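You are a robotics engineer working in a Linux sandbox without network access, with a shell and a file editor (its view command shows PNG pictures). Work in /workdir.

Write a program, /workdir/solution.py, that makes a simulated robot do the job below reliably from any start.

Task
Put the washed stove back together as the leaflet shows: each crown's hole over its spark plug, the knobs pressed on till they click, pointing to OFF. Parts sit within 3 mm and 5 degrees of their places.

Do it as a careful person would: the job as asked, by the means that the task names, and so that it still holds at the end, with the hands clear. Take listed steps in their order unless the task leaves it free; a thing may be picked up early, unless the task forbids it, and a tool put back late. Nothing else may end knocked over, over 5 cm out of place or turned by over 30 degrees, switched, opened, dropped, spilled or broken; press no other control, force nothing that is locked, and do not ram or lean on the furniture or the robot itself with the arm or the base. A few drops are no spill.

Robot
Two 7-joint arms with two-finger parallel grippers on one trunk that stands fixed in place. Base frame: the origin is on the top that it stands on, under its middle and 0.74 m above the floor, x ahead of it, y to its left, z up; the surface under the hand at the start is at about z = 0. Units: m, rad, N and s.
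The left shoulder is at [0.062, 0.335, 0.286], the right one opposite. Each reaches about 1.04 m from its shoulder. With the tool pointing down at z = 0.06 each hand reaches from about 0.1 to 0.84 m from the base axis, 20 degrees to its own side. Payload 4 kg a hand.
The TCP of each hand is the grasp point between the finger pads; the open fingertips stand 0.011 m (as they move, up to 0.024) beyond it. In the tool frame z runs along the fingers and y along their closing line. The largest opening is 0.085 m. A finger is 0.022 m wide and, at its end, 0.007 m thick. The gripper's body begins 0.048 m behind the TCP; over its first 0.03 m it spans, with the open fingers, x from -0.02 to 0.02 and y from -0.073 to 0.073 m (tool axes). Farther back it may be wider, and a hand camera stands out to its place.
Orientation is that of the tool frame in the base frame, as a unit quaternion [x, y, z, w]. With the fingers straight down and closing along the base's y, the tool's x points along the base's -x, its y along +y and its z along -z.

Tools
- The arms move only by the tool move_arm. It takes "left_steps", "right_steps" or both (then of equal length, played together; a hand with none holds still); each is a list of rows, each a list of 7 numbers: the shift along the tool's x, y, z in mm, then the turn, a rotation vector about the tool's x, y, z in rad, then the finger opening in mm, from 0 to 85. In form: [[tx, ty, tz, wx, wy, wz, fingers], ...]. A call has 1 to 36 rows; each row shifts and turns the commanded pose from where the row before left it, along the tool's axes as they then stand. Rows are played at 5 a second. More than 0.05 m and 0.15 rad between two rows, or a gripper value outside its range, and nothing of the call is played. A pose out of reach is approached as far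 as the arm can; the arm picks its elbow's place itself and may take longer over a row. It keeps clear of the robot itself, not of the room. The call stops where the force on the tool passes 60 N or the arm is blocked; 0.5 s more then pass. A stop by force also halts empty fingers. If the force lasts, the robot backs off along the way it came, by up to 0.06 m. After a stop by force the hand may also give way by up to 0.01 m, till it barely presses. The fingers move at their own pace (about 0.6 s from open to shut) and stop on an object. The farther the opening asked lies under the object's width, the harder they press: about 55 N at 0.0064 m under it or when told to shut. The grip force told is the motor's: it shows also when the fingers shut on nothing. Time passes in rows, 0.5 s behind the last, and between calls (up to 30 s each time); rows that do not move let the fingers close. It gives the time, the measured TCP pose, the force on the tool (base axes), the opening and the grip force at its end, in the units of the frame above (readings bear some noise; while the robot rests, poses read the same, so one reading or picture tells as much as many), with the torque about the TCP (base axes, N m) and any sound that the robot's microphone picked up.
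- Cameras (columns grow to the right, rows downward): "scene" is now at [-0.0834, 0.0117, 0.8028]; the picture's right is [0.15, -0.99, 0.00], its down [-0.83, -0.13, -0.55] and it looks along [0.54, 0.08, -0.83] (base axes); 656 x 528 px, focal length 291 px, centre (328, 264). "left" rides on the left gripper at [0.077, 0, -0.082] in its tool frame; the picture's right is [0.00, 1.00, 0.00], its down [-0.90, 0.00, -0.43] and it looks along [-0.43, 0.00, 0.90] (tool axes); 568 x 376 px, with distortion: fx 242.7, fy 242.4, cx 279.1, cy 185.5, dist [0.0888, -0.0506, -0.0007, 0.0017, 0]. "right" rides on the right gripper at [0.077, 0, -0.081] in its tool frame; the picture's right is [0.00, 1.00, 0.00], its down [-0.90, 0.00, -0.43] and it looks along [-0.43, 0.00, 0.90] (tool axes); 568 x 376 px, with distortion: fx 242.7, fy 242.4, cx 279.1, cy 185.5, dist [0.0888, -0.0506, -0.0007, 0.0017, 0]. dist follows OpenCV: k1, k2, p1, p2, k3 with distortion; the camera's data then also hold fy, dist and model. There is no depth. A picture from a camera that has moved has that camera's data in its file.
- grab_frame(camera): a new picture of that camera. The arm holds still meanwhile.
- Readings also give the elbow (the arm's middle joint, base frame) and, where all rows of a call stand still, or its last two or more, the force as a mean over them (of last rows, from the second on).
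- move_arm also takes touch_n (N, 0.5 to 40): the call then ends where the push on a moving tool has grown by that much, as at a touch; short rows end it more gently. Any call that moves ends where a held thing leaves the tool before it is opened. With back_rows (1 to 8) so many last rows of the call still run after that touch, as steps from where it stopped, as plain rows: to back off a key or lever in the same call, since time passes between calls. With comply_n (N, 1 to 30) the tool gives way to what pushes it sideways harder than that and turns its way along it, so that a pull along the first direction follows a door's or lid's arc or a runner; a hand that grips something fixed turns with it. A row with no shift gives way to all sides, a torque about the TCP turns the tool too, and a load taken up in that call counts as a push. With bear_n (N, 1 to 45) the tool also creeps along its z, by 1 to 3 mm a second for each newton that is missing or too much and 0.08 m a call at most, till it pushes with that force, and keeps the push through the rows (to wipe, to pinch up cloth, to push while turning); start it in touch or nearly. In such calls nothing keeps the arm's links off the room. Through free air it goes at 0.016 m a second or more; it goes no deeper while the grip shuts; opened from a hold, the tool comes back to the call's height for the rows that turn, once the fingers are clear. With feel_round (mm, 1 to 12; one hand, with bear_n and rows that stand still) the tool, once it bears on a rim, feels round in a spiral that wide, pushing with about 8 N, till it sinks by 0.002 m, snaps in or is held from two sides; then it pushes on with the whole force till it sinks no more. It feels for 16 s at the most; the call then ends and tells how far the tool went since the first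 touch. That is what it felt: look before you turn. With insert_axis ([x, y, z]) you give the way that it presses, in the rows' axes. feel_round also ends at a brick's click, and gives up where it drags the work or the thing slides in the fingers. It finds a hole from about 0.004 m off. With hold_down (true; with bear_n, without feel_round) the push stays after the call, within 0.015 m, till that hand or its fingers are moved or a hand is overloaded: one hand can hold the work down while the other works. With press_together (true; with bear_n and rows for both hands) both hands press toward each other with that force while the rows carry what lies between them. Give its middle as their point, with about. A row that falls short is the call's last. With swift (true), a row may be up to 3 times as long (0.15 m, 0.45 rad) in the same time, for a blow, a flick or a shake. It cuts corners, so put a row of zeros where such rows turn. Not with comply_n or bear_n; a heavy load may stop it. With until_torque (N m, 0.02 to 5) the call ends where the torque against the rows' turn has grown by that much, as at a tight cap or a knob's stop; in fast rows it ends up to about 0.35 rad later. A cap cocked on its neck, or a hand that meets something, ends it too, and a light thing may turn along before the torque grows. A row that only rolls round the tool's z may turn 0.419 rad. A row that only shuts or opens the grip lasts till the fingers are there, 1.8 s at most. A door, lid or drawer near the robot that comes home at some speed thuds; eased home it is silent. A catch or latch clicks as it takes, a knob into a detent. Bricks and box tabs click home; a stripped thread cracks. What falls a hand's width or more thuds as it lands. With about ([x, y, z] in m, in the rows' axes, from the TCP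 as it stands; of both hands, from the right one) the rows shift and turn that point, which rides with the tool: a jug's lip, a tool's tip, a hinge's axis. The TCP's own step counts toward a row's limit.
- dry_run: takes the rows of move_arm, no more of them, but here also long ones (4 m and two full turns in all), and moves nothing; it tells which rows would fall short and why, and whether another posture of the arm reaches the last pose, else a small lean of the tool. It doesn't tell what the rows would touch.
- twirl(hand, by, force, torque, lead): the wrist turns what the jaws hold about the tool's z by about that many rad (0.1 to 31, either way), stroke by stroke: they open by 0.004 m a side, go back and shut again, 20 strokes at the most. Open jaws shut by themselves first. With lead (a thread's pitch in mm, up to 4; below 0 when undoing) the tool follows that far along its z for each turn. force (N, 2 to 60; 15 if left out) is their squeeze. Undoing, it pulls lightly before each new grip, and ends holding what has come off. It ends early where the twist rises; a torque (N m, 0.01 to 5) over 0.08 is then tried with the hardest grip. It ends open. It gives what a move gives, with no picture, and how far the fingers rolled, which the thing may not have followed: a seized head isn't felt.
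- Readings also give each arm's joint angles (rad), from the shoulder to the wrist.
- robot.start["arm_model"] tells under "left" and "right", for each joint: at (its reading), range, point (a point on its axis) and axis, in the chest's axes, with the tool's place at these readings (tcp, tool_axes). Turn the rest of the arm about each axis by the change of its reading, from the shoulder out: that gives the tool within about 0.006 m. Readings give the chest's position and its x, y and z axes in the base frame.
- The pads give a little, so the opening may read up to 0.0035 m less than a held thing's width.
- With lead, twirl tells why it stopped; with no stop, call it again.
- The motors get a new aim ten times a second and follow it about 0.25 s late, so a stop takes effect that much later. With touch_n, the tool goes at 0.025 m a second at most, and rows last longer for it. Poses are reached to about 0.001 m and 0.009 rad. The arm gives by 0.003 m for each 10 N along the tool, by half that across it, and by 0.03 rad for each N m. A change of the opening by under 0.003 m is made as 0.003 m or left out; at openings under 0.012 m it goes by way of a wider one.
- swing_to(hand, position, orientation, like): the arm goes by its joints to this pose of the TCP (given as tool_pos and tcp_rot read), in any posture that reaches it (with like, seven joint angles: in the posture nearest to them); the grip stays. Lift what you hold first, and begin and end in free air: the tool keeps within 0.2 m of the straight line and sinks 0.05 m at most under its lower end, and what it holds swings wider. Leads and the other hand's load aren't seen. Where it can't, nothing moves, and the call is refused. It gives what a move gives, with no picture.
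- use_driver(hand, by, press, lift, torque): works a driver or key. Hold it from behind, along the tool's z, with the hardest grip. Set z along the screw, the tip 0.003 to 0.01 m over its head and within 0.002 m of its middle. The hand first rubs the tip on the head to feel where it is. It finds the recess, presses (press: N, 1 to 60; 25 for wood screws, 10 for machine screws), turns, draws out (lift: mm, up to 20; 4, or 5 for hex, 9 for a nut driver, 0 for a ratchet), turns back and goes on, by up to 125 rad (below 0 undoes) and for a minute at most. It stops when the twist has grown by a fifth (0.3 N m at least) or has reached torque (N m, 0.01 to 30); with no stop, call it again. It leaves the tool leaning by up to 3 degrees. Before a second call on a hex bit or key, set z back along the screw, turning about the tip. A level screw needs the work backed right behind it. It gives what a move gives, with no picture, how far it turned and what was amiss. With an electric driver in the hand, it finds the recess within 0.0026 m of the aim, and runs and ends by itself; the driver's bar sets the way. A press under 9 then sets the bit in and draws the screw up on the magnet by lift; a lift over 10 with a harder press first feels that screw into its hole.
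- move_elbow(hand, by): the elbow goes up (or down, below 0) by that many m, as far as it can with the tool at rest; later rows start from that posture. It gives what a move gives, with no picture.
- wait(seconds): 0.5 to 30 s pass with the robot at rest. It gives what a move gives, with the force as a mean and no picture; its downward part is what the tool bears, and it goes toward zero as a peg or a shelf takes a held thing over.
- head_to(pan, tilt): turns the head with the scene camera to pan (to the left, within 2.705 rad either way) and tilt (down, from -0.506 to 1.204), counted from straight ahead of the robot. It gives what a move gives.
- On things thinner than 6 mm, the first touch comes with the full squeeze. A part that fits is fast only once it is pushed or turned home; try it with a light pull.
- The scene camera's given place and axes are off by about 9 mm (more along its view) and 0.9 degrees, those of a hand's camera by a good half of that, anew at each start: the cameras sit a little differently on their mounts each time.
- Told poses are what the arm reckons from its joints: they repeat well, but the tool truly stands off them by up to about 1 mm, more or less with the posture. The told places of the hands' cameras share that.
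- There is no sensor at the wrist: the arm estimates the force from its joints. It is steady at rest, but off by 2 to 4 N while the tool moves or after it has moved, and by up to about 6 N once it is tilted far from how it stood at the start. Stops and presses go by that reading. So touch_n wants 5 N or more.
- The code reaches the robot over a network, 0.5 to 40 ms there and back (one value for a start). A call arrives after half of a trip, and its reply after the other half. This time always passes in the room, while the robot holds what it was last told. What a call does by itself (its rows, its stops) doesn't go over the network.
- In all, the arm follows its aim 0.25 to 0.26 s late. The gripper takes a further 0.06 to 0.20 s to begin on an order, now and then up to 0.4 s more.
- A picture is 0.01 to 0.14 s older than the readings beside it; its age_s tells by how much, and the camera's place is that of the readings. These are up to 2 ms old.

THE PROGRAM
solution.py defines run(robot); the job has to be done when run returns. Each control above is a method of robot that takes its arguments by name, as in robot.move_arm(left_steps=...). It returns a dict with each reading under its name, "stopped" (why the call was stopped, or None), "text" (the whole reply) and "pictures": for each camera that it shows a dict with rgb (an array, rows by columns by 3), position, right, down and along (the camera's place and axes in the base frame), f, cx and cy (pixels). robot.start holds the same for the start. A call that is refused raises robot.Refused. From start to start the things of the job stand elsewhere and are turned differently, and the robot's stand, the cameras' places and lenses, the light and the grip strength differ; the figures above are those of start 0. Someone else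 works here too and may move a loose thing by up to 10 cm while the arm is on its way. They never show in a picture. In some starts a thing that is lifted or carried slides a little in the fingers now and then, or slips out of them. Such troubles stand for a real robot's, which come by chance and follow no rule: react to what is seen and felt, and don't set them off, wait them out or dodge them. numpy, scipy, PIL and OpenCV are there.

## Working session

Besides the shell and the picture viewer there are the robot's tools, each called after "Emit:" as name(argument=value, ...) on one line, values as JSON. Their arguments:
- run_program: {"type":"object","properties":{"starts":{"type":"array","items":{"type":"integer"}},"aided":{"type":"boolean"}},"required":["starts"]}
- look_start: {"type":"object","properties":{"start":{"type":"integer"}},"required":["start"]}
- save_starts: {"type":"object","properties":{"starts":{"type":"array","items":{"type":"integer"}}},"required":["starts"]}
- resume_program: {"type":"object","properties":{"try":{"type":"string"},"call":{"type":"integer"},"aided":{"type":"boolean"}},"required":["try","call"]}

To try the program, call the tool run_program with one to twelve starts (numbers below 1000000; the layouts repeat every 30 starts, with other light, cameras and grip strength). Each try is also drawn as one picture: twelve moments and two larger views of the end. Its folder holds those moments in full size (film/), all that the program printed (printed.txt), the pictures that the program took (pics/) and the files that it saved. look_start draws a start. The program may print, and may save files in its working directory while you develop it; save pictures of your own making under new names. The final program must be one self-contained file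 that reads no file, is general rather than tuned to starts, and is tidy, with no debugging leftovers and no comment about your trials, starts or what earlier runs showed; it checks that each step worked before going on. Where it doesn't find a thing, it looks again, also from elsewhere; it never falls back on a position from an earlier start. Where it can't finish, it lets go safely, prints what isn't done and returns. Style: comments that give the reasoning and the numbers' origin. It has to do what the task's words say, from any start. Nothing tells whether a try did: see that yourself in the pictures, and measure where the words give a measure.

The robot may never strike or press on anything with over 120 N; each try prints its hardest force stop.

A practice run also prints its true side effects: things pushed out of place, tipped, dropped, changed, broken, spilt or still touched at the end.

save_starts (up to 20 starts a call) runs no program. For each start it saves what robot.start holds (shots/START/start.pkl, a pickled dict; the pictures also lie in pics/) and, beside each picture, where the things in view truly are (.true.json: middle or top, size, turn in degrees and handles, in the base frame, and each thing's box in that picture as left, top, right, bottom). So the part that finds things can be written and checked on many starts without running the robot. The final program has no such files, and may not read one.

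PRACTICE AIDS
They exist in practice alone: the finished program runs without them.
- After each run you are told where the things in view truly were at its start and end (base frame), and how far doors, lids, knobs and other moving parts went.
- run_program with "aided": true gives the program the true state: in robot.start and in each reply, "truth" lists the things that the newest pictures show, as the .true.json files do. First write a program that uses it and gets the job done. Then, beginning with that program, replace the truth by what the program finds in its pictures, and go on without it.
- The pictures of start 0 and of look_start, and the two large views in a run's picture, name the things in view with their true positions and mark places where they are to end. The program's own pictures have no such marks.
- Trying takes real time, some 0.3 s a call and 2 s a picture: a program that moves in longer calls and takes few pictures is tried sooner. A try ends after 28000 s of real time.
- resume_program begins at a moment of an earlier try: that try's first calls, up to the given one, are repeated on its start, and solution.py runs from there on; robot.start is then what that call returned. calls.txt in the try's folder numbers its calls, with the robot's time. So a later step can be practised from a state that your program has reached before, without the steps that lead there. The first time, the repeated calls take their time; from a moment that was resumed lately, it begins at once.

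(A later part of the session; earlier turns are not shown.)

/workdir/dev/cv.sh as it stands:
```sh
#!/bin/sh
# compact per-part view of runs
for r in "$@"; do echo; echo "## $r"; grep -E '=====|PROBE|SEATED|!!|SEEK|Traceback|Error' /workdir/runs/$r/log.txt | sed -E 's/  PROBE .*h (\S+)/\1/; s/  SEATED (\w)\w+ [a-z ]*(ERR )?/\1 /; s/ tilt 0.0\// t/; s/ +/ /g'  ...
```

```bash
cd /workdir; cat src/d_parts.py src/h_scene.py
```

```text
# ------------------------------------------------------------------------ the stove and its parts
#
# All sizes were measured by triangulation from close pictures. A part's frame has its origin
# under its middle and z up; x points to a crown's hole, along a trivet's prong, or the way a
# knob points. The stove's frame has its origin on the top plate under the small burner, with x
# to its back, which is also where OFF is.

PLATE_HEIGHT = 64.7
MAT_HEIGHT, RAIL_HEIGHT = 8.0, 17.0     # the mats, and the rails and stands on them
STEM_X, DOT_X = -128.0, -101.5
FEET = np.array([(60, 330, 0), (0, 0, 0), (60, -330, 0)])   # the robot's own; 46 mm in radius

Burner = namedtuple("Burner", "y bowl cup_outer cup_inner plug_out plug_angle")
BURNERS = {"large": Burner(132.0, 64.9, 22.4, 18.1, 44.7, -50 * DEG),
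           "small": Burner(0.0, 39.8, 14.4, 10.1, 18.7, 40 * DEG),
           "medium": Burner(-121.0, 51.9, 17.4, 13.0, 22.4, -20 * DEG)}

# A way to hold a part: the point between the pads, the axes that the tool may have before it
# leans about its closing line, the width there, how far the tips should reach past that point,
# and the lowest height on the part that they may come to. `cost` ranks less firm grips behind.
Grip = namedtuple("Grip", "point axes width depth lowest cost", defaults=(-np.inf, 0))
DOWN = np.diag([-1.0, 1.0, -1.0])   # the tool's axes when it points straight down at heading 0
BY_FACES = [DOWN @ turn(X * side * np.pi / 2) for side in (-1, 1)]
ANY_ANGLE = np.arange(24) * 15 * DEG


def from_above(*angles):
    """The tool's axes when it points down and its x has these angles about z."""
    return [turn(Z * (angle + np.pi)) @ DOWN for angle in angles]


def is_on_stove(at):
    return at[2, 3] > PLATE_HEIGHT - 10


def is_fallen(at):
    """A part that leans this much has to be stood up before it can be fitted."""
    return tilt(at) > 25 * DEG


@dataclass(eq=False)
class Kind:
    family: str
    size: str
    shape: Shape            # for measuring
    radius: float
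    circles: list           # (radius, height, +1 if dark inside): what the search looks for first
    grips: list             # from above
    other_grips: list       # further ones for a part that has fallen over or is hemmed in
    period: float           # the turn after which it is the same again; 0 if it is round
    seat: float = 0.0       # its height over the top plate when it is in place
    ledge: float = 8.0      # how much higher it stands when it just misses that place
    rough: Shape = None     # for telling it from afar, where `shape` is too fine for that
    whole: Shape = None     # for telling it any way up and on any ground
    pitch: float = 0.0      # the turn after which it only looks nearly the same
    hover: float = 30.0     # from this high over its seat it touches nothing, even if it has slid

    def __post_init__(self):
        self.name = f"{self.size} {self.family}".strip()
        self.rough, self.whole = self.rough or self.shape, self.whole or self.shape
        self.hull = np.vstack(self.shape.solids)
        self.is_bare = self.family == "crown"       # bare metal; all other parts are black
        self.is_flat = self.family in ("cap", "ring")   # these look the same when upside down

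    def looks(self, at):
        """The shape to tell it by when it has this pose."""
        return self.whole if is_fallen(at) or is_on_stove(at) else self.rough

    def underside(self, at):
        """The height of the part's lowest point."""
        return carry(at, self.hull)[:, 2].min()


def make_stove():
    shape = Shape()
    for burner in BURNERS.values():
        bowl, cup = burner.bowl, (0, burner.y, 17.3)
        shape.turned([(0, 0), (bowl, 0), (bowl, 2.8), (0, 9)], 80, Y * burner.y)
        plug = Y * burner.y + turn(Z * burner.plug_angle) @ X * burner.plug_out
        shape.fill([(0, 0), (burner.cup_outer, 0), (burner.cup_outer, 17.3)], Y * burner.y)
        shape.fill([(0, 0), (2.5, 0), (2.5, 23.3)], plug)
        shape.circle(burner.cup_inner, cup, 24)
        shape.circle(burner.cup_outer, cup, 24, bright_outside=False)
        shape.circle(1.7, (DOT_X, burner.y, 0), 16, COLOURED_INSIDE)
        shape.post(3.1, 11, np.array([STEM_X, burner.y, 3]), COLOURED_INSIDE)
    return Kind("stove", "", shape, 205, [(BURNERS["small"].bowl, 2, 1)], [], [], 2 * np.pi)


def make_crown(size, radius, top, teeth, frame_radius, bore, tube_top=None):
    """Teeth round the rim, two lugs, and two bars that frame the hole for the spark plug."""
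    shape, outer, pitch = Shape(), radius - 1.3, 2 * np.pi / teeth
    stem, neck = BURNERS[size].cup_inner - 0.8, 10.5
    for tooth in range(2, teeth - 1):
        for side in (-1, 1):
            shape.stroke((outer - 3.5, -side, top), (outer - 0.5, -side, top), -side * Y,
                         (tooth + side / 2) * pitch)
        if abs(abs(wrap(tooth * pitch)) - 120 * DEG) * outer > 3.5:
            shape.stroke((outer - 4, -1, top), (outer - 4, 1, top), X, tooth * pitch)
    for sign, side in itertools.product((-1, 1), repeat=2):
        shape.stroke((outer - 10, side * 1.5, top), (outer - 4, side * 1.5, top), -side * Y,
                     sign * 120 * DEG, 1.0)
        shape.stroke((frame_radius, side * 0.7, top), (outer - 2 - 2 * side * sign, side * 0.7, top),
                     -side * Y, sign * np.arcsin(5.7 / outer), 1.0)
    mouth = Z * (tube_top - 4 if tube_top else top - 2)
    shape.circle(bore, mouth, 24)
    rough = Shape().brim(outer + 0.1, top, 64, COLOUR).circle(bore, mouth, 20)
    rough.fill([(0, 0), (stem, 0), (outer, neck), (outer, top), (0, top)])
    whole = Shape().drum(stem, 0, neck, 24, METAL).circle(bore, mouth, 20)
    whole.turned([(0, neck), (radius, neck), (radius, top - 6), (outer, top), (0, top)], 48, mix=METAL)
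    whole.circle(bore, 0 * Z, 20, face=-Z).circle(stem, 0 * Z, 16, METAL, face=-Z)
    if tube_top:    # too wide for the fingers, so it is held by the tube in its middle or its stem
        whole.drum(13, top, tube_top, 16, METAL)
        grip = Grip((0, 0, tube_top - 6), from_above(*ANY_ANGLE), 26.5, 5, tube_top - 12)
    else:
        grip = Grip((0, 0, top - 8), from_above(*ANY_ANGLE), 2 * radius, 6, 4)
    by_stem = Grip((0, 0, 4), grip.axes, 2 * stem, 4, cost=3)
    shape.solids = whole.solids
    return Kind("crown", size, shape, radius, [(outer, top, 1)], [grip], [by_stem], 2 * np.pi,
                seat=7.5, rough=rough, whole=whole, pitch=pitch)


def make_ring():
    """A flat ring, held across its band."""
    shape = Shape().brim(53, 6, 90, GLOSSY).brim(32.8, 6, 60, GLOSSY, -1)
    shape.fill([(33, 1), (53, 1), (53, 6), (33, 6)])
    grips = [Grip((0, side * 42.5, 4), from_above(0), 21.1, 4, -1) for side in (-1, 1)]
    return Kind("ring", "", shape, 53, [(53, 6, 1), (32.8, 6, -1)], grips, [], 0,
                seat=30.2, ledge=1.7)


def make_cap(size, radius, seat):
    """A shallow dome. On the black ring, its highlight makes it the brighter of the two."""
    profile = [(0, 1.2), (radius, 1.2), (radius - 0.5, 4.9), (0, 6.5)]
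    grip = Grip((0, 0, 3), from_above(0), 2 * radius, 5, -4.5)
    return Kind("cap", size, Shape().turned(profile, 48), radius, [(radius, 3, 1)], [grip], [], 0,
                seat, ledge=1.7, whole=Shape().turned(profile, 48, mix=STRIPE))


def make_trivet(size, radius, tip):
    """A ring with four prongs; it is held by a prong's bar, with the camera over its middle."""
    shape = Shape().turned([(radius - 6.7, 0), (radius + 0.2, 0), (radius + 0.2, 7.3),
                            (radius - 6.7, 7.3)], 72)
    bend, corner = (radius - 7.6, 47), (radius, 54.3)
    leg = [(radius - 6.5, 7.3), (radius, 7.3), corner, bend]
    bar = [(tip + 4, 49.3), bend, corner, (radius - 3.7, 58), (tip, 58), (tip, 53.5)]
    grips, others = [], []
    for angle in np.arange(4) * np.pi / 2:
        shape.slab(leg, 6.9, angle, 4).slab(bar, 6.9, angle, 4)
        grip = Grip(turn(Z * angle) @ (tip + 17, 0, 53), from_above(angle + np.pi), 6.9, 11, 35)
        grips += [grip, grip._replace(axes=from_above(angle), cost=2)]
        # By the top of a bar, where it lies on another trivet, or by the ring between two legs.
        on_ring = turn(Z * (angle + 45 * DEG)) @ (radius - 3.3, 0, 3.6)
        others += [grip._replace(axes=from_above(angle, angle + np.pi), depth=2, cost=4),
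                   Grip(on_ring, from_above(angle - 45 * DEG, angle + 135 * DEG), 6.9, 6),
                   Grip(on_ring, BY_FACES, 7.3, 8, cost=1)]
    return Kind("trivet", size, shape, radius, [(radius, 4, 1), (radius - 7, 4, -1)], grips,
                others, np.pi / 2, seat=0.2, ledge=2.8, hover=45)


def make_knob():
    """A disc with a fin on it; the white stripe on the fin is its pointer."""
    shape = Shape().drum(18.1, 0, 8.2, 36, GLOSSY)
    fin = [(-17.4, 8.2), (17.4, 8.2), (16.9, 25.5), (15.6, 26.8), (-15.6, 26.8), (-16.9, 25.5)]
    shape.slab(fin, 11.0, mix=GLOSSY)
    for side, end in ((-1, 3.0), (1, 15.5)):
        shape.stroke((3, side * 1.2, 26.8), (15.5, side * 1.2, 26.8), -side * Y, mix=STRIPE)
        shape.stroke((end, -1.2, 26.8), (end, 1.2, 26.8), -side * X, mix=STRIPE)
    grips = [Grip((0, 0, 18), from_above(0, np.pi), 12.5, 8, 9.5),
             Grip((0, 0, 18), from_above(-np.pi / 2, np.pi / 2), 34, 8, 9.5, 1.5)]
    others = [Grip((0, 0, 6), from_above(*ANY_ANGLE), 36, 6)]
    for side in (-1, 1):    # off its middle, where something stands close by
        others += [grips[0]._replace(point=(14 * side, 0, 20), depth=7, cost=3),
                   grips[1]._replace(point=(0, 9 * side, 20), depth=7, cost=3),
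                   Grip((0, 13 * side, 4.1), BY_FACES, 8.2, 5, cost=3)]
    return Kind("knob", "", shape, 18, [(18, 6, 1)], grips, others, 2 * np.pi, seat=3.0,
                pitch=np.pi)


STOVE = make_stove()
CROWNS = {"large": make_crown("large", 50, 21.7, 58, 32, 7.4, tube_top=38),
          "small": make_crown("small", 23.6, 21.7, 26, 9.7, 4.6),
          "medium": make_crown("medium", 27.5, 23.7, 32, 11.5, 5.7)}
RING = make_ring()
CAPS = {"large": make_cap("centre", 16.6, 43.6),
        "small": make_cap("small", 27, 26.8),
        "medium": make_cap("medium", 30, 29.3)}
TRIVETS = {"large": make_trivet("large", 73, 27),
           "small": make_trivet("small", 48, 17),
           "medium": make_trivet("medium", 60, 22)}
KNOB = make_knob()
KINDS = [*CROWNS.values(), RING, *CAPS.values(), *TRIVETS.values(), KNOB]


# ------------------------------------------------------------------------- what is known so far

@dataclass(eq=False)
class Place:
    kind: Kind
    at: np.ndarray      # in the stove's frame


def leaflet_order():
    """The places to fill, step by step. Within a step, the order spares changes of arm."""
    def place(kind, size, angle=0.0, x=0.0):
        return Place(kind, pose((x, BURNERS[size].y, kind.seat), turn(Z * angle)))

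    rightward, leftward = list(BURNERS), list(BURNERS)[::-1]
    return [*(place(CROWNS[size], size, BURNERS[size].plug_angle) for size in leftward),
            place(RING, "large"),
            *(place(CAPS[size], size) for size in rightward),
            *(place(TRIVETS[size], size, 45 * DEG) for size in leftward),
            *(place(KNOB, size, x=STEM_X) for size in rightward)]


class Scene:
    """The stove, the places on it that are filled, and where the loose parts were last seen."""

    def __init__(self, stove):
        self.stove = stove
        self.places, self.filled, self.loose = leaflet_order(), [], []
        self.astray = {}        # for a kind with a part missing: the point where that last was
        self.overturned = set()     # the flat kinds that touch has shown to lie upside down
        self.vacated = []       # sightings of parts that have been taken away since
        self.letdowns = []      # the poses of sightings that came to nothing

    @property
    def empty(self):
        return [place for place in self.places if place not in self.filled]

    def wanted(self, kind):
        return sum(place.kind is kind for place in self.empty)

    def known(self, kind):
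        return [sighting for sighting in self.loose if sighting.kind is kind]

    def is_missing(self, kind):
        return self.wanted(kind) > sum(sighting.score > SURE for sighting in self.known(kind))

    def next_kind(self):
        """What the leaflet asks for next, unless another part lies on the stove in its way."""
        due = self.empty[0].kind
        strays = [s for s in self.loose if is_on_stove(s.pose) and s.kind is not due]
        return max(strays, key=lambda s: carry(s.pose, s.kind.hull)[:, 2].max()).kind if strays else due

    def over(self, place):
        """The filled places that shut a place in: the later ones on the same burner."""
        later = self.places[self.places.index(place) + 1:]
        return [other for other in later if other in self.filled and apart(other.at, place.at) < 1]

    def forget(self, part):
        self.loose = [other for other in self.loose if other is not part]

    def note(self, sightings):
        """Keeps the surest sightings: none within another, and no more of a kind than there are."""
        self.loose = []
        for new in sorted(sightings, key=lambda sighting: -sighting.score):
            if len(self.known(new.kind)) < self.wanted(new.kind) and not any(
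                    clash(new, other) for other in self.loose):
                self.loose.append(new)

    def discounted(self, sighting):
        """A sighting, made less sure by each like one that came to nothing."""
        count = sum(apart(sighting.pose, at) < 15 and abs(tilt(sighting.pose) - tilt(at)) < 15 * DEG
                    for at in self.letdowns)
        return sighting._replace(score=sighting.score - 0.08 * count)

    def turn_over(self, kind):
        """Takes note that a flat part, which looks the same both ways, lies upside down."""
        flip = pose(Z * np.ptp(kind.hull[:, 2]) + Z * 2) @ spin(X, np.pi)
        self.loose = [s._replace(pose=s.pose @ flip) if s.kind is kind and s.pose[2, 2] > 0 else s
                      for s in self.loose]

    def fitted(self):
        return [(place.kind.shape.solids, self.stove @ place.at) for place in self.filled]

    def terrain(self, but=None, columns=True):
        return Terrain([([STOVE_TOP, WALL, *LEAFLET, *STOVE.shape.solids], self.stove),
                        (COLUMNS if columns else [], np.eye(4)), *self.fitted(),
                        *(body(s) for s in self.loose if s is not but)])

    def spots(self, part, terrain):
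        """Places with room to put a part down: between the stems, or where it or others lay.

        Nothing is known of the rest of the table. Rails and stands suit only the part that came
        from them, and level places come first.
        """
        kind, spots = part.kind, []
        if kind is self.empty[0].kind:
            spots += list(carry(self.stove, [(-118, 66, 0), (-118, -60, 0)]))
        for old in sorted([*self.vacated[::-1], part], key=lambda old: tilt(old.pose) > 3 * DEG):
            height = max(old.kind.underside(old.pose), 0)
            if height < (RAIL_HEIGHT if old.kind is kind else MAT_HEIGHT) + 3:
                spots.append(np.r_[carry(old.pose, old.kind.hull).mean(0)[:2], height])
        room = np.vstack([rim(radius, 3, 48) for radius in np.arange(kind.radius + 4, 0, -8)])
        roomy = [spot for spot in spots if terrain.clearance(spot + room)[-1] > 0]
        return (roomy or [spot for spot in spots if terrain.clearance(spot + room)[0] > 0])[:5]

    def beside_stove(self, view):
        return view.without(([STOVE_TOP, np.vstack(LEAFLET)], self.stove), *self.fitted())

    def around(self, view, part):
        """What of a view can show this part."""
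        others = [body(s) for s in self.loose
                  if s is not part and s.score > SURE and apart(s.pose, part.pose) < 150]
        if is_on_stove(part.pose):
            return view.without_outlines(*self.fitted(), *others)
        return self.beside_stove(view).without(*others)

    def update(self, view):
        """Checks the parts that a view should show, and looks in it for those that are missing."""
        kinds, kept, seen = [kind for kind in KINDS if self.wanted(kind)], [], []
        for old in self.loose:
            rest = self.around(view, old)
            new = follow(rest.without(*seen), old, kinds) if in_sight(rest, old) else old
            if new:
                kept.append(new._replace(score=max(new.score, old.score)))
                seen.append(body(new))
        self.note(kept)
        missing = list(filter(self.is_missing, kinds))
        rest = self.beside_stove(view).without(*(body(s) for s in self.loose if s.score > SURE))
        middle, reach = view.lift(view.centre, 0)[:2], 1.2 * view.pose[2, 3] + 50
        self.note(self.loose + scan(rest, missing, (4, 14), middle, reach))

    def unexplained(self, view, kind):
        """A view less the leaflet, the loose parts, and the outlines of all that is on the stove.

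        A fitted crown is left out altogether when another is sought, as its teeth would pass.
        """
        stove = [([solid], self.stove) for solid in STOVE.shape.solids]
        rest = view.without(([np.vstack(LEAFLET)], self.stove), *map(body, self.loose),
                            *self.fitted() * kind.is_bare)
        return rest.without_outlines(*stove, *self.fitted())

    def search(self, kind, views, near):
        """The likeliest sighting of a part that has gone astray, beside the stove or on it."""
        views = [self.unexplained(view, kind) for view in views]
        found = search(kind, [self.beside_stove(view) for view in views], [MAT_HEIGHT], near)
        found += search(kind, views, [PLATE_HEIGHT + 5, PLATE_HEIGHT + 30], near)
        return max(map(self.discounted, found), key=lambda sighting: sighting.score)

    def aligned(self, view, *in_front):
        """A view, set so that the stove stands in it where the scene has it.

        That takes out what the arm is off by in its present posture.
        """
        return view.moved(self.stove @ inverse(self.see_stove(view, *in_front)))

    def see_stove(self, view, *in_front):
        """The stove's pose in a view, so that it shares that view's errors with a part there."""
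        return Fit(STOVE.shape, [view.without(*self.fitted(), *in_front)], self.stove,
                   firmness((2, 2, 0.7), (0.2, 0.2, 0.6))).pose


def clash(one, other):
    """Whether two sightings are of one thing. Of parts in a pile, each has edges of its own."""
    if np.linalg.norm(offset(one.pose, other.pose)[:3]) > min(one.kind.radius, other.kind.radius):
        return False
    if is_on_stove(one.pose) and is_on_stove(other.pose) and one.kind.family != other.kind.family:
        return False
    return (one.kind is other.kind
            or confirm(one.view.without(body(other)), one.kind, one.pose).score < LIKELY)


def in_sight(view, sighting):
    """Whether a view shows nearly all round a part, from near enough and steeply enough."""
    kind, sight_line = sighting.kind, view.pose[:3, 3] - sighting.pose[:3, 3]
    outline = carry(sighting.pose, rim(kind.radius, kind.circles[0][1], 16))
    return (view.shows(outline).mean() > 0.7 and unit(sight_line)[2] > 0.45
            and np.linalg.norm(sight_line) < 480)
```

Emit:
run_program(starts=[64,67,79,83], aided=true)

```text
start 64: the program ran to its end; ended at 10176 s after 2573 calls; force stops 0; side effects: none; picture: runs/018_start64/film.png
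truly, at the start (base frame, m): table stove middle [0.386, 0.08, 0.045], turned -90.0 degrees; stove ring middle [0.296, 0.527, 0.019], turned -92.0 degrees; large stove crown middle [0.346, 0.394, 0.027], turned -17.0 degrees; centre stove cap middle [0.525, 0.368, 0.018], turned -92.0 degrees; large trivet middle [0.551, 0.521, 0.036], turned 11.0 degrees; small stove crown middle [0.379, -0.195, 0.019], turned -81.0 degrees; small stove cap middle [0.273, -0.196, 0.018], turned -88.0 degrees; small trivet middle [0.531, -0.216, 0.037], turned 96.0 degrees; medium stove crown middle [0.375, -0.278, 0.02], turned -164.0 degrees; medium stove cap middle [0.276, -0.286, 0.018], turned -88.0 degrees; medium trivet middle [0.546, -0.343, 0.036], turned -92.0 degrees; stove knob middle [0.152, 0.378, 0.014], turned -3.0 degrees; stove knob middle [0.395, -0.403, 0.02], turned 105.0 degrees; stove knob middle [0.327, -0.379, 0.022], turned -71.0 degrees; teal trivet board middle [0.385, -0.272, 0.009], turned -88.0 degrees; stove leaflet middle [0.644, 0.096, 0.133], turned -91.0 degrees
truly, at the end (base frame, m): table stove middle [0.386, 0.08, 0.045], turned -90.0 degrees; stove ring middle [0.419, 0.198, 0.099], turned -156.0 degrees; large stove crown middle [0.419, 0.199, 0.092], turned -50.0 degrees; centre stove cap middle [0.42, 0.199, 0.112], turned -163.0 degrees; large trivet middle [0.419, 0.2, 0.095], turned -90.0 degrees; small stove cap middle [0.419, 0.067, 0.096], turned -59.0 degrees; small trivet middle [0.408, -0.241, 0.081], turned 82.0 degrees; medium stove crown middle [0.418, -0.053, 0.085], turned -21.0 degrees; medium stove cap middle [0.301, 0.134, 0.069], turned -74.0 degrees; medium trivet middle [0.43, -0.246, 0.059], turned -169.0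 degrees; stove knob middle [0.291, 0.201, 0.082], turned -90.0 degrees; stove knob middle [0.428, -0.243, 0.022], turned -105.0 degrees; stove knob middle [0.289, -0.052, 0.082], turned -90.0 degrees; yellow t-shirt middle [0.174, -0.6, 0.022], its own corners (two of the hem, then the upper outer ends) [[0.224, -0.576, 0.003], [0.169, -0.606, 0.002], [0.141, -0.538, 0.001], [0.217, -0.715, 0.001]], the middle of its top edge [0.128, -0.635, 0.002], 22% lying open; teal burner board middle [0.394, 0.458, 0.009], turned -92.0 degrees; towel middle [0.179, 0.796, 0.024], its own corners [[0.228, 0.734, 0.02], [0.117, 0.678, 0.004], [0.186, 0.742, 0.064], [0.291, 0.967, 0.001]], 24% lying open
medium crown: it slipped out of the fingers
small crown: it slipped out of the fingers
large crown: it slipped out of the fingers
ring: it slipped out of the fingers
centre cap: it slipped out of the fingers
small cap: it slipped out of the fingers
medium cap: it slipped out of the fingers
medium trivet: it slipped out of the fingers
medium trivet: it doesn't go into its place
medium cap: it has been shifted
medium cap: it has no recess underneath, so it must be upside down
medium cap: it isn't to be seen
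medium cap: it isn't to be seen
medium cap: it isn't to be seen
medium cap: it isn't to be seen
medium cap: it isn't to be seen
medium trivet: it isn't to be seen
medium trivet: it isn't to be seen
medium trivet: it isn't to be seen
medium trivet: it isn't to be seen
medium trivet: it isn't to be seen
medium trivet: it isn't to be seen
medium trivet: it isn't to be seen
small trivet: the fingers met something on the way down
small trivet: the fingers met something on the way down
small trivet: the fingers met something on the way down
small trivet: the two looks at it disagree
small trivet: it slipped out of the fingers
small trivet: it isn't to be seen
large trivet: it slipped out of the fingers
knob: it slipped out of the fingers
knob: the two looks at it disagree
knob: it slipped out of the fingers
medium crown: it has been shifted
knob: the left arm fell short
knob: no grip reaches it
the stove is put together

start 67: the program ran to its end; ended at 1174 s after 601 calls; force stops 0; side effects: stove cap medium was dropped, not set down; stove cap small was dropped, not set down; stove ring was dropped, not set down; stove trivet small was dropped, not set down; stove trivet medium was dropped, not set down; picture: runs/018_start67/film.png
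truly, at the start (base frame, m): table stove middle [0.311, 0.093, 0.045], turned -94.0 degrees; stove ring middle [0.225, 0.517, 0.019], turned -88.0 degrees; large stove crown middle [0.283, 0.387, 0.027], turned -13.0 degrees; centre stove cap middle [0.464, 0.373, 0.018], turned -88.0 degrees; large trivet middle [0.399, 0.604, 0.035], turned 159.0 degrees; small stove crown middle [0.345, -0.213, 0.019], turned -33.0 degrees; small stove cap middle [0.24, -0.193, 0.018], turned -93.0 degrees; small trivet middle [0.449, -0.213, 0.037], turned -108.0 degrees; medium stove crown middle [0.347, -0.314, 0.02], turned -98.0 degrees; medium stove cap middle [0.235, -0.283, 0.018], turned -93.0 degrees; medium trivet middle [0.478, -0.351, 0.037], turned -93.0 degrees; stove knob middle [0.329, -0.399, 0.022], turned 159.0 degrees; stove knob middle [0.212, -0.367, 0.022], turned -178.0 degrees; stove leaflet middle [0.59, 0.09, 0.133], turned -90.0 degrees; teal trivet board middle [0.346, -0.278, 0.009], turned -93.0 degrees
truly, at the end (base frame, m): table stove middle [0.311, 0.093, 0.045], turned -94.0 degrees; stove ring middle [0.351, 0.21, 0.099], turned -180.0 degrees; large stove crown middle [0.352, 0.21, 0.092], turned -53.0 degrees; centre stove cap middle [0.352, 0.211, 0.112], turned -87.0 degrees; large trivet middle [0.353, 0.211, 0.095], turned 86.0 degrees; small stove crown middle [0.343, 0.078, 0.084], turned 36.0 degrees; small stove cap middle [0.22, 0.027, 0.069], turned 123.0 degrees; small trivet middle [0.343, 0.079, 0.095], turned -94.0 degrees; medium stove crown middle [0.333, -0.041, 0.085], turned -24.0 degrees; medium stove cap middle [0.333, -0.042, 0.098], turned -94.0 degrees; medium trivet middle [0.335, -0.042, 0.095], turned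 -94.0 degrees; stove knob middle [0.215, 0.088, 0.082], turned -94.0 degrees; stove knob middle [0.206, -0.032, 0.082], turned -94.0 degrees; stove knob middle [0.222, 0.029, 0.084], turned -124.0 degrees; teal burner board middle [0.327, 0.454, 0.009], turned -88.0 degrees; yellow t-shirt middle [0.124, -0.6, 0.022], its own corners (two of the hem, then the upper outer ends) [[0.174, -0.576, 0.003], [0.119, -0.606, 0.002], [0.091, -0.538, 0.001], [0.167, -0.715, 0.001]], the middle of its top edge [0.078, -0.635, 0.002], 22% lying open
small crown: it slipped out of the fingers
large crown: it slipped out of the fingers
ring: it slipped out of the fingers
centre cap: it slipped out of the fingers
centre cap: no grip reaches it
small cap: the fingers didn't close on it rightly
small cap: the fingers didn't close on it rightly
small cap: the fingers didn't close on it rightly
small cap: the fingers didn't close on it rightly
small cap: the fingers didn't close on it rightly
small cap: it slipped out of the fingers
small cap: it has no recess underneath, so it must be upside down
medium cap: it slipped out of the fingers
medium trivet: it slipped out of the fingers
small trivet: it slipped out of the fingers
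large trivet: it slipped out of the fingers
knob: it slipped out of the fingers
knob: no grip reaches it
the stove is put together

start 79: the program ran to its end; ended at 1161 s after 559 calls; force stops 0; side effects: stove ring was dropped, not set down; stove trivet large was dropped, not set down; stove cap medium was dropped, not set down; picture: runs/018_start79/film.png
truly, at the start (base frame, m): table stove middle [0.322, 0.139, 0.045], turned -90.0 degrees; stove ring middle [0.23, 0.576, 0.019], turned -90.0 degrees; large stove crown middle [0.286, 0.444, 0.027], turned -15.0 degrees; centre stove cap middle [0.466, 0.427, 0.018], turned -90.0 degrees; large trivet middle [0.409, 0.616, 0.037], turned 3.0 degrees; small stove crown middle [0.315, -0.14, 0.019], turned -110.0 degrees; small stove cap middle [0.225, -0.14, 0.018], turned -90.0 degrees; small trivet middle [0.435, -0.15, 0.037], turned -105.0 degrees; medium stove crown middle [0.315, -0.225, 0.02], turned 60.0 degrees; medium stove cap middle [0.225, -0.23, 0.018], turned -90.0 degrees; medium trivet middle [0.493, -0.304, 0.035], turned -180.0 degrees; stove knob middle [0.191, 0.435, 0.022], turned -65.0 degrees; stove knob middle [0.393, -0.332, 0.022], turned -72.0 degrees; stove knob middle [0.232, -0.343, 0.022], turned -135.0 degrees; stove leaflet middle [0.58, 0.158, 0.133], turned -90.0 degrees; teal trivet board middle [0.335, -0.22, 0.009], turned -90.0 degrees
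truly, at the end (base frame, m): table stove middle [0.322, 0.139, 0.045], turned -90.0 degrees; stove ring middle [0.355, 0.26, 0.099], turned -168.0 degrees; large stove crown middle [0.353, 0.26, 0.092], turned -51.0 degrees; large trivet middle [0.353, 0.259, 0.095], turned -90.0 degrees; small stove crown middle [0.36, -0.139, 0.022], turned -7.0 degrees; small stove cap middle [0.225, -0.14, 0.018], turned -90.0 degrees; small trivet middle [0.355, 0.127, 0.095], turned -89.0 degrees; medium stove crown middle [0.354, 0.006, 0.085], turned -20.0 degrees; medium stove cap middle [0.354, 0.006, 0.098], turned -75.0 degrees; medium trivet middle [0.355, 0.007, 0.095], turned 180.0 degrees; stove knob middle [0.226, 0.126, 0.082], turned -89.0 degrees; stove knob middle [0.227, 0.005, 0.082], turned -90.0 degrees; stove knob middle [0.252, -0.337, 0.022], turned -135.0 degrees; teal burner board middle [0.331, 0.511, 0.009], turned -90.0 degrees; yellow t-shirt middle [0.123, -0.55, 0.022], its own corners (two of the hem, then the upper outer ends) [[0.174, -0.526, 0.003], [0.119, -0.556, 0.002], [0.091, -0.488, 0.001], [0.167, -0.665, 0.001]], the middle of its top edge [0.078, -0.585, 0.002], 22% lying open; towel middle [0.129, 0.846, 0.024], its own corners [[0.178, 0.784, 0.02], [0.067, 0.728, 0.004], [0.136, 0.792, 0.064], [0.241, 1.017, 0.001]], 24% lying open
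medium crown: it slipped out of the fingers
medium crown: no grip reaches it
small crown: it slipped out of the fingers
small crown: no grip reaches it
small crown: no grip reaches it
small crown: no grip reaches it
small crown: no grip reaches it
small crown: it isn't where it was
small crown: no grip reaches it
ring: it slipped out of the fingers
centre cap: it slipped out of the fingers
centre cap: it slipped out of the fingers
centre cap: no grip reaches it
centre cap: the two looks at it disagree
centre cap: no grip reaches it
centre cap: the two looks at it disagree
centre cap: no grip reaches it
medium cap: it slipped out of the fingers
medium trivet: it slipped out of the fingers
small trivet: it isn't where it was
large trivet: it slipped out of the fingers
knob: it slipped out of the fingers
knob: it slipped out of the fingers
knob: it slipped out of the fingers
the stove is put together

start 83: the program ran to its end; ended at 2795 s after 1196 calls; force stops 0; side effects: none; picture: runs/018_start83/film.png
truly, at the start (base frame, m): table stove middle [0.369, 0.091, 0.045], turned -86.0 degrees; stove ring middle [0.285, 0.516, 0.019], turned -90.0 degrees; large stove crown middle [0.34, 0.384, 0.027], turned -15.0 degrees; centre stove cap middle [0.52, 0.365, 0.018], turned -90.0 degrees; large trivet middle [0.472, 0.579, 0.037], turned -24.0 degrees; small stove crown middle [0.34, -0.182, 0.019], turned 88.0 degrees; small stove cap middle [0.275, -0.19, 0.018], turned -90.0 degrees; small trivet middle [0.485, -0.2, 0.037], turned -105.0 degrees; medium stove crown middle [0.365, -0.275, 0.02], turned 60.0 degrees; medium stove cap middle [0.275, -0.28, 0.018], turned -90.0 degrees; medium trivet middle [0.527, -0.398, 0.034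], turned 78.0 degrees; stove knob middle [0.385, -0.356, 0.022], turned 74.0 degrees; stove knob middle [0.207, -0.381, 0.018], turned -153.0 degrees; teal trivet board middle [0.385, -0.27, 0.009], turned -90.0 degrees; stove leaflet middle [0.64, 0.09, 0.133], turned -90.0 degrees
truly, at the end (base frame, m): table stove middle [0.369, 0.091, 0.045], turned -86.0 degrees; stove ring middle [0.393, 0.215, 0.099], turned 1.0 degrees; large stove crown middle [0.393, 0.214, 0.092], turned -46.0 degrees; centre stove cap middle [0.392, 0.214, 0.112], turned -108.0 degrees; large trivet middle [0.393, 0.214, 0.095], turned -176.0 degrees; small stove crown middle [0.408, 0.073, 0.093], turned 48.0 degrees; small stove cap middle [0.469, 0.048, 0.069], turned 143.0 degrees; small trivet middle [0.402, 0.083, 0.095], turned -86.0 degrees; medium stove crown middle [0.41, -0.039, 0.085], turned -16.0 degrees; medium stove cap middle [0.409, -0.039, 0.098], turned -72.0 degrees; medium trivet middle [0.411, -0.04, 0.095], turned -176.0 degrees; stove knob middle [0.282, -0.048, 0.082], turned -86.0 degrees; stove knob middle [0.274, 0.073, 0.082], turned -86.0 degrees; stove knob middle [0.207, -0.381, 0.018], turned -153.0 degrees; yellow t-shirt middle [0.173, -0.6, 0.022], its own corners (two of the hem, then the upper outer ends) [[0.224, -0.577, 0.003], [0.169, -0.606, 0.002], [0.141, -0.538, 0.001], [0.217, -0.715, 0.001]], the middle of its top edge [0.128, -0.635, 0.002], 22% lying open; teal burner board middle [0.385, 0.45, 0.009], turned -90.0 degrees
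medium crown: it slipped out of the fingers
small crown: it slipped out of the fingers
large crown: it slipped out of the fingers
ring: it slipped out of the fingers
ring: it has no recess underneath, so it must be upside down
centre cap: it slipped out of the fingers
small cap: it slipped out of the fingers
medium trivet: it slipped out of the fingers
medium trivet: it slipped out of the fingers
small trivet: it slipped out of the fingers
small cap: it has been shifted
small trivet: it isn't where it was
small cap: it isn't to be seen
small cap: no grip reaches it
small cap: it isn't to be seen
small cap: it isn't to be seen
small cap: no grip reaches it
large trivet: it slipped out of the fingers
large trivet: the left arm fell short
knob: it slipped out of the fingers
ring: it has been shifted
large trivet: it slipped out of the fingers
knob: it slipped out of the fingers
knob: it slipped out of the fingers
the stove is put together
```

```bash
cd /workdir
cp -r src dev/src_018; W=260 sh dev/cv.sh 018_start67 | cut -c1-260
```

```text
## 018_start67

 medium crown t73.0 -0.83 T [ 0.5 -1. -1. ] dh -0.2 t0 
 small crown t93.5 !! small crown: it slipped out of the fingers  SEEK small crown [373.4 -98.6 65.5] -> [('[377.0 -142.2 -0.9 h-2.6 t4.5]', np.float64(0.84), 'ERR [ 0.2 1. -1.1] dh 2.4 tilt 4.5/0')] TRUE [ 377. -144. 11.] h-5.0 t0 
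 AUDIT t113.7 T [ 0.5 -1. -1. ] dh -0.2 t0 
 small crown t118.9 -0.31 T [-0.7 0.7 -1. ] dh -0.2 t0 
 large crown t145.9 !! large crown: it slipped out of the fingers  SEEK large crown [336.2 301.2 0. ] -> [('[334.5 309.4 35.6 h0.9 t45.7]', np.float64(0.75), 'ERR [ 1.1 1. -1.1] dh 29.9 tilt 45.7/47')] TRUE [334. 322. 50.] h-29.0 t47 
 AUDIT t174.6 T [-0.7 0.7 -1. ] dh -0.2 t0 T [ 0.6 -1. -1. ] dh -0.2 t0 
 large crown t185.2 
 large crown t207.0  SEEK large crown [286.7 386.8 11.6] -> [('[284.0 388.1 7.0 h-0.3 t3.4]', np.float64(0.74), 'ERR [ 0.6 1. -1. ] dh -53.3 tilt 3.4/0')] TRUE [283. 386. 27.] h53.0 t0 1.04 T [-0.1 -0.7 -0.8] dh -0.2 t0 
 ring t247.0 !! ring: it slipped out of the fingers  SEEK ring [352.1 345.6 0. ] -> [('[341.3 386.7 8.1 h-0.3 t0.2]', np.float64(0.98), 'ERR [ 0.3 -0.3 0.1] dh 0.0 tilt 0.2/0')] TRUE [341. 387. 12.] h-146.0 t0 
 AUDIT t269.7 T [-0.1 -0.7 -0.8] dh -0.2 t0 T [-0.7 0.7 -1. ] dh -0.2 t0 T [ 0.6 -1. -1. ] dh -0.2 t0 
 ring t280.0 0.97 1.57 -0.33 T [ 0.9 0.3 -0.1] dh 0.0 t0 
 centre cap t307.5 !! centre cap: it slipped out of the fingers  SEEK centre cap [411.7 270.9 65.5] -> [('[427.6 310.5 -0.4 h-1.0 t18.1]', np.float64(0.8), 'ERR [ 1.3 1.2 -0.3] dh -0.0 tilt 18.1/0')] TRUE [427. 310. 3.] h-98.0 t0 
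 AUDIT t334.3 T [ 0.9 0.3 -0.1] dh 0.0 t0 T [-0.7 0.7 -1. ] dh -0.2 t0 T [ 0.6 -1. -1. ] dh -0.2 t0 
 centre cap t344.4 !! centre cap: no grip reaches it 
 centre cap t344.4  SEEK centre cap [411.7 270.9 65.5] -> [('[427.8 310.4 0.6 h-0.0 t8.4]', np.float64(0.8), 'ERR [1.2 0.7 0.8] dh 0.0 tilt 8.4/0')] TRUE [427. 310. 3.] h-98.0 t0 
 centre cap t385.1 3.25 2.75 0.95 T [-0.1 -0.7 -0.4] dh 0.0 t0 
 small cap t410.7 !! small cap: the fingers didn't close on it rightly 
 small cap t425.7  SEEK small cap [ 238.7 -282.3 19.4] -> [('[239.3 -281.6 21.9 h-3.7 t20.4]', np.float64(0.6), 'ERR [ 0.3 -88. 6.9] dh -0.0 tilt 20.4/0')] TRUE [ 240. -193. 18.] h-93.0 t0 !! small cap: the fingers didn't close on it rightly 
 small cap t452.3  SEEK small cap [ 232.3 -282.4 17. ] -> [('[238.7 -281.5 21.8 h1.8 t22.1]', np.float64(0.61), 'ERR [ -0.2 -87.8 6.8] dh 0.0 tilt 22.1/0')] TRUE [ 240. -193. 18.] h-93.0 t0 !! small cap: the fingers didn't close on it rightly 
 small cap t481.1  SEEK small cap [ 237.5 -286.5 19.8] -> [('[237.0 -280.5 23.7 h-0.5 t18.1]', np.float64(0.62), 'ERR [ -2.9 -86.5 8.8] dh 0.0 tilt 18.1/0')] TRUE [ 240. -193. 18.] h-93.0 t0 !! small cap: the fingers didn't close on it rightly 
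 small cap t509.6  SEEK small cap [ 238.5 -284.5 19.4] -> [('[238.0 -277.5 22.0 h-2.5 t20.6]', np.float64(0.61), 'ERR [ -1. -84.1 7. ] dh 0.0 tilt 20.6/0')] TRUE [ 240. -193. 18.] h-93.0 t0 !! small cap: the fingers didn't close on it rightly 
 small cap t539.0  SEEK small cap [ 234.9 -282.8 18.5] -> [('[240.0 -181.9 15.4 h-4.9 t4.2]', np.float64(0.84), 'ERR [0. 1.3 0.6] dh 0.0 tilt 4.2/0')] TRUE [ 240. -183. 18.] h-95.0 t0 !! small cap: it slipped out of the fingers  SEEK small cap [295.2 -82.8 65.
 AUDIT t571.4 T [-0. -0.7 -0.4] dh 0.0 t0 T [ 1. 0.3 -0.1] dh -0.0 t0 T [-0.7 0.7 -1. ] dh -0.2 t0 T [ 0.5 -1. -1. ] dh -0.2 t0 
 small cap t579.6 2.69 2.69 2.59 2.89 2.69 2.79 2.69 2.79 2.59 2.89 2.49 2.59 2.59 2.79 2.59 !! small cap: it has no recess underneath, so it must be upside down !! SKIP small cap 
 medium cap t653.8 !! medium cap: it slipped out of the fingers  SEEK medium cap [ 285.7 -146.7 0. ] -> [('[264.2 -192.0 14.5 h2.6 t10.5]', np.float64(0.92), 'ERR [0.8 0.8 0.7] dh 0.0 tilt 10.5/10')] TRUE [ 264. -193. 17.] h-101.0 t10 
 AUDIT t679.6 T [-0. -0.7 -0.4] dh 0.0 t0 T [ 1. 0.3 -0.1] dh -0.0 t0 T [-0.7 0.7 -1. ] dh -0.2 t0 T [ 0.5 -1. -1. ] dh -0.2 t0 
 medium cap t688.1 1.81 2.11 0.71 T [ 0.6 0. -0.8] dh -0.0 t0 
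 medium trivet t722.8 !! medium trivet: it slipped out of the fingers  SEEK medium trivet [ 423.8 -145.8 0. ] -> [('[443.8 -186.7 34.9 h62.0 t36.6]', np.float64(0.92), 'ERR [ 0.1 0.5 -0.8] dh -5.0 tilt 36.6/37')] TRUE [ 446. -170. 59.] h-23.0 t37 
 AUDIT t746.5 T [-0. -0.7 -0.4] dh 0.0 t0 T [ 1. 0.3 -0.1] dh -0.0 t0 T [-0.7 0.7 -1. ] dh -0.2 t0 T [ 0.5 -0. -0.8] dh 0.0 t0 
 medium trivet t760.3 
 medium trivet t786.2 0.63 T [-1.4 0. -1.1] dh -0.2 t0 
 small trivet t816.0 !! small trivet: it slipped out of the fingers  SEEK small trivet [ 445. -149.2 0. ] -> [('[447.2 -201.9 7.2 h26.0 t0.4]', np.float64(0.88), 'ERR [ 1. 0.2 -0.8] dh -0.0 tilt 0.4/0')] TRUE [ 446. -202. 37.] h-64.0 t0 
 AUDIT t840.8 T [-0. -0.7 -0.4] dh 0.0 t0 T [ 1. 0.3 -0.1] dh -0.0 t0 T [-0.7 0.7 -1. ] dh -0.2 t0 T [-1.5 -0. -1.1] dh -0.2 t0 T [ 0.5 -0. -0.8] dh 0.0 t0 
 small trivet t859.5 -0.42 T [-0.7 -0.3 -1.1] dh -0.2 t0 
 large trivet t880.8 !! large trivet: it slipped out of the fingers 
 large trivet t899.1  SEEK large trivet [430.1 371.5 0. ] -> [('[430.2 411.8 6.7 h-4.6 t0.2]', np.float64(0.88), 'ERR [ 0.2 0.8 -1.3] dh 0.4 tilt 0.2/0')] TRUE [430. 411. 37.] h175.0 t0 -0.08 T [-1.1 -0.7 -1.1] dh -0.2 t0 
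 knob t935.4 
 knob t956.4 -0.18 T [-0.3 -0. -0.9] dh -0.2 t0 
 knob t977.6 
 knob t1002.0  SEEK knob [220.6 27.8 64.8] -> [('[324.2 -394.7 6.8 h-112.9 t1.1]', np.float64(0.96), 'ERR [ 0.2 -1.9 -1.8] dh -0.9 tilt 1.1/0'), ('[214.6 88.6 68.3 h-4.1 t0.5]', np.float64(0.88), 'ERR [-0.4 0.5 -0.3] dh -0.1 tilt 0.5/0')] TRUE [215. 88. 82.] h
 knob t1070.6  SEEK knob [ 344.6 -296.5 0. ] -> [('[214.6 88.6 68.3 h-4.1 t0.5]', np.float64(0.88), 'ERR [-0.4 0.5 -0.3] dh -0.1 tilt 0.5/0'), ('[389.6 -298.4 27.0 h22.9 t122.6]', np.float64(0.86), 'ERR [ 0.6 0.8 -1.2] dh 174.9 tilt 122.6/123')] TRUE [215. 88.
 knob t1109.0  SEEK knob [ 210.1 -358.8 16.7] -> [('[217.0 -358.2 7.9 h91.6 t0.2]', np.float64(0.95), 'ERR [-0. 0.8 -0.7] dh 0.6 tilt 0.2/0'), ('[214.6 88.6 68.3 h-4.1 t0.5]', np.float64(0.88), 'ERR [-0.4 0.5 -0.3] dh -0.1 tilt 0.5/0')] TRUE [215. 88. 82.] h-4
 knob t1165.3 !! knob: no grip reaches it !! SKIP knob !! the stove is put together 
```

```bash
cd /workdir; W=260 sh dev/cv.sh 018_start79 | cut -c1-260 | head -40; cat dev/cv.sh
```

```text
## 018_start79

 medium crown t63.3 !! medium crown: it slipped out of the fingers  SEEK medium crown [357.2 -11.7 73.8] -> [('[362.2 -98.1 9.1 h6.0 t21.2]', np.float64(0.81), 'ERR [-0.4 4.6 0.1] dh 36.0 tilt 21.2/180')] TRUE [ 363. -107. 20.] h-30.0 t180 
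 AUDIT t85.0 
 medium crown t85.0 !! medium crown: no grip reaches it 
 medium crown t85.0  SEEK medium crown [357.2 -11.7 73.8] -> [('[362.6 -106.3 30.3 h100.6 t178.5]', np.float64(0.79), 'ERR [-0.6 0.9 -1.5] dh 130.6 tilt 178.5/180')] TRUE [ 363. -107. 20.] h-30.0 t180 
 medium crown t131.0  SEEK medium crown [242.3 76. 97.4] -> [('[203.0 35.2 88.1 h-69.0 t178.4]', np.float64(0.75), '')]  
 medium crown t175.8  SEEK medium crown [246.5 67.4 96. ] -> [('[266.7 66.5 64.2 h0.8 t2.3]', np.float64(0.63), 'ERR [-0.6 1.1 -2. ] dh -26.2 tilt 2.3/0')] TRUE [267. 65. 78.] h27.0 t0 -0.79 T [ 0.4 -0.7 -1. ] dh 0.5 t0 
 small crown t212.1 !! small crown: it slipped out of the fingers  SEEK small crown [358.3 -7.1 96.2] -> [('[383.0 -128.0 12.7 h3.9 t42.5]', np.float64(0.82), 'ERR [ 0.8 -0.9 -1.4] dh 63.9 tilt 42.5/36')] TRUE [ 377. -122. 22.] h-60.0 t36 
 AUDIT t243.6 T [ 0.1 -0.8 -1. ] dh 0.3 t0 
 small crown t248.8 !! small crown: no grip reaches it 
 small crown t248.8  SEEK small crown [358.3 -7.1 96.2] -> [('[384.0 -126.9 11.7 h7.3 t42.1]', np.float64(0.72), 'ERR [ 1.1 -0.5 -2.2] dh 67.3 tilt 42.1/36')] TRUE [ 377. -122. 22.] h-60.0 t36 !! small crown: no grip reaches it 
 small crown t262.6  SEEK small crown [358.3 -7.1 96.2] -> [('[384.0 -128.3 12.7 h4.1 t44.2]', np.float64(0.64), 'ERR [ 1.3 -1.4 -1.5] dh 64.1 tilt 44.2/36')] TRUE [ 377. -122. 22.] h-60.0 t36 !! small crown: no grip reaches it 
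 small crown t282.0  SEEK small crown [358.3 -7.1 96.2] -> [('[416.3 -44.8 18.6 h17.4 t93.0]', np.float64(0.76), 'ERR [39.3 66.4 -4. ] dh 77.4 tilt 93.0/36')] TRUE [ 377. -122. 22.] h-60.0 t36 !! small crown: no grip reaches it 
 small crown t301.1  SEEK small crown [358.3 -7.1 96.2] -> [('[368.7 -113.5 10.7 h2.0 t22.6]', np.float64(0.61), 'ERR [-5.2 5.6 -1.2] dh 62.0 tilt 22.6/36')] TRUE [ 377. -122. 22.] h-60.0 t36 !! small crown: it isn't where it was 
 small crown t335.5  SEEK small crown [358.3 -7.1 96.2] -> [('[382.7 -125.9 10.7 h-3.7 t40.8]', np.float64(0.6), 'ERR [ 0.1 0.4 -3.1] dh 56.3 tilt 40.8/36')] TRUE [ 377. -122. 22.] h-60.0 t36 !! small crown: no grip reaches it !! SKIP small crown 
 large crown t350.0 1.79 T [ 0.6 0.2 -0.8] dh 0.3 t0 
 ring t375.9 !! ring: it slipped out of the fingers  SEEK ring [345.7 426.8 0. ] -> [('[330.3 466.8 8.4 h0.7 t0.3]', np.float64(0.97), 'ERR [0.3 0.8 0.4] dh 0.0 tilt 0.3/0')] TRUE [330. 466. 12.] h-121.0 t0 
 AUDIT t396.1 T [ 0.6 0.2 -0.8] dh 0.3 t0 T [ 0.1 -0.8 -1. ] dh 0.3 t0 
 ring t405.8 1.19 1.09 0.09 -0.21 T [-1.4 -0.8 -0.1] dh -0.0 t0 
 centre cap t434.9 !! centre cap: it slipped out of the fingers  SEEK centre cap [452. 388. 0.] -> [('[546.6 391.0 4.2 h-0.6 t6.7]', np.float64(0.75), 'ERR [0.4 0.2 4.4] dh 0.0 tilt 6.7/0')] TRUE [546. 391. 3.] h-97.0 t0 
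 AUDIT t459.4 T [-1.4 -0.8 -0.1] dh -0.0 t0 T [ 0.1 -0.8 -1. ] dh 0.3 t0 
 centre cap t466.4 !! centre cap: it slipped out of the fingers 
 centre cap t482.7  SEEK centre cap [545.3 391.9 0. ] -> [] TRUE [649. 356. 6.] h165.0 t180 !! centre cap: no grip reaches it 
 centre cap t506.3  SEEK centre cap [545.3 391.9 0. ] -> [] TRUE [649. 356. 6.] h165.0 t180 !! centre cap: the two looks at it disagree 
 centre cap t555.6  SEEK centre cap [ 205.2 -259.3 13.3] -> [] TRUE [649. 356. 6.] h165.0 t180 !! centre cap: no grip reaches it 
 centre cap t594.4  SEEK centre cap [ 205.2 -259.3 13.3] -> [] TRUE [649. 356. 6.] h165.0 t180 !! centre cap: the two looks at it disagree 
 centre cap t649.0  SEEK centre cap [ 217.3 -262.5 13.3] -> [] TRUE [649. 356. 6.] h165.0 t180 !! centre cap: no grip reaches it !! SKIP centre cap 
 medium cap t679.3 !! medium cap: it slipped out of the fingers 
 medium cap t698.5  SEEK medium cap [ 268.3 -179. 0. ] -> [('[228.2 -226.0 15.2 h-0.1 t0.2]', np.float64(0.91), 'ERR [-0.8 1. 0.5] dh -0.0 tilt 0.2/0')] TRUE [ 229. -227. 18.] h-90.0 t0 2.85 2.85 0.85 T [ 1.4 0.3 -0.8] dh -0.0 t0 
 medium trivet t732.8 !! medium trivet: it slipped out of the fingers  SEEK medium trivet [400.6 -44.2 65. ] -> [('[436.8 -127.4 18.6 h36.1 t12.2]', np.float64(0.87), 'ERR [-0. 0.8 -2.1] dh 1.1 tilt 12.2/12')] TRUE [ 442. -125. 49.] h215.0 t12 
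 AUDIT t751.8 T [-1.4 -0.8 -0.1] dh -0.0 t0 T [ 1.1 0.2 -0.8] dh 0.0 t0 
 medium trivet t770.7 14.40 14.80 13.70 13.50 13.30 13.30 13.10 13.40 13.70 13.20 13.00 12.90 12.90 12.60 0.19 T [ 0.4 -0.7 -1.1] dh 0.5 t0 
 small trivet t840.3 !! small trivet: it isn't where it was 
 small trivet t852.7 -0.04 T [-0.6 0.2 -1.1] dh -0.7 t0 
 large trivet t872.7 !! large trivet: it slipped out of the fingers 
 large trivet t887.3  SEEK large trivet [427. 407.2 0. ] -> [('[424.6 456.7 6.6 h13.9 t0.2]', np.float64(0.92), 'ERR [-0.3 0.6 -1.4] dh -0.1 tilt 0.2/0')] TRUE [425. 456. 37.] h14.0 t0 -0.21 T [ 0.6 0.2 -1.1] dh 0.3 t0 
 knob t921.5 
 knob t944.0 !! knob: it slipped out of the fingers  SEEK knob [225.8 125.8 78.8] -> [('[392.6 -334.3 5.1 h18.5 t0.3]', np.float64(0.97), 'ERR [-0.5 -2.3 -3.5] dh 0.5 tilt 0.3/0'), ('[230.1 84.8 85.2 h-169.7 t124.3]', np.float64(0.95), 'ERR [ 0.1 -0.1 -1.4] dh
#!/bin/sh
# compact per-part view of runs
for r in "$@"; do echo; echo "## $r"; grep -E '=====|PROBE|SEATED|!!|SEEK|Traceback|Error' /workdir/runs/$r/log.txt | sed -E 's/  PROBE .*h (\S+)/\1/; s/  SEATED (\w)\w+ [a-z ]*(ERR )?/\1 /; s/ tilt 0.0\// t/; s/ +/ /g' | tr '\n' ' ' | sed 's/=====/\n/g' | cut -c1-${W:-260}; done
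```

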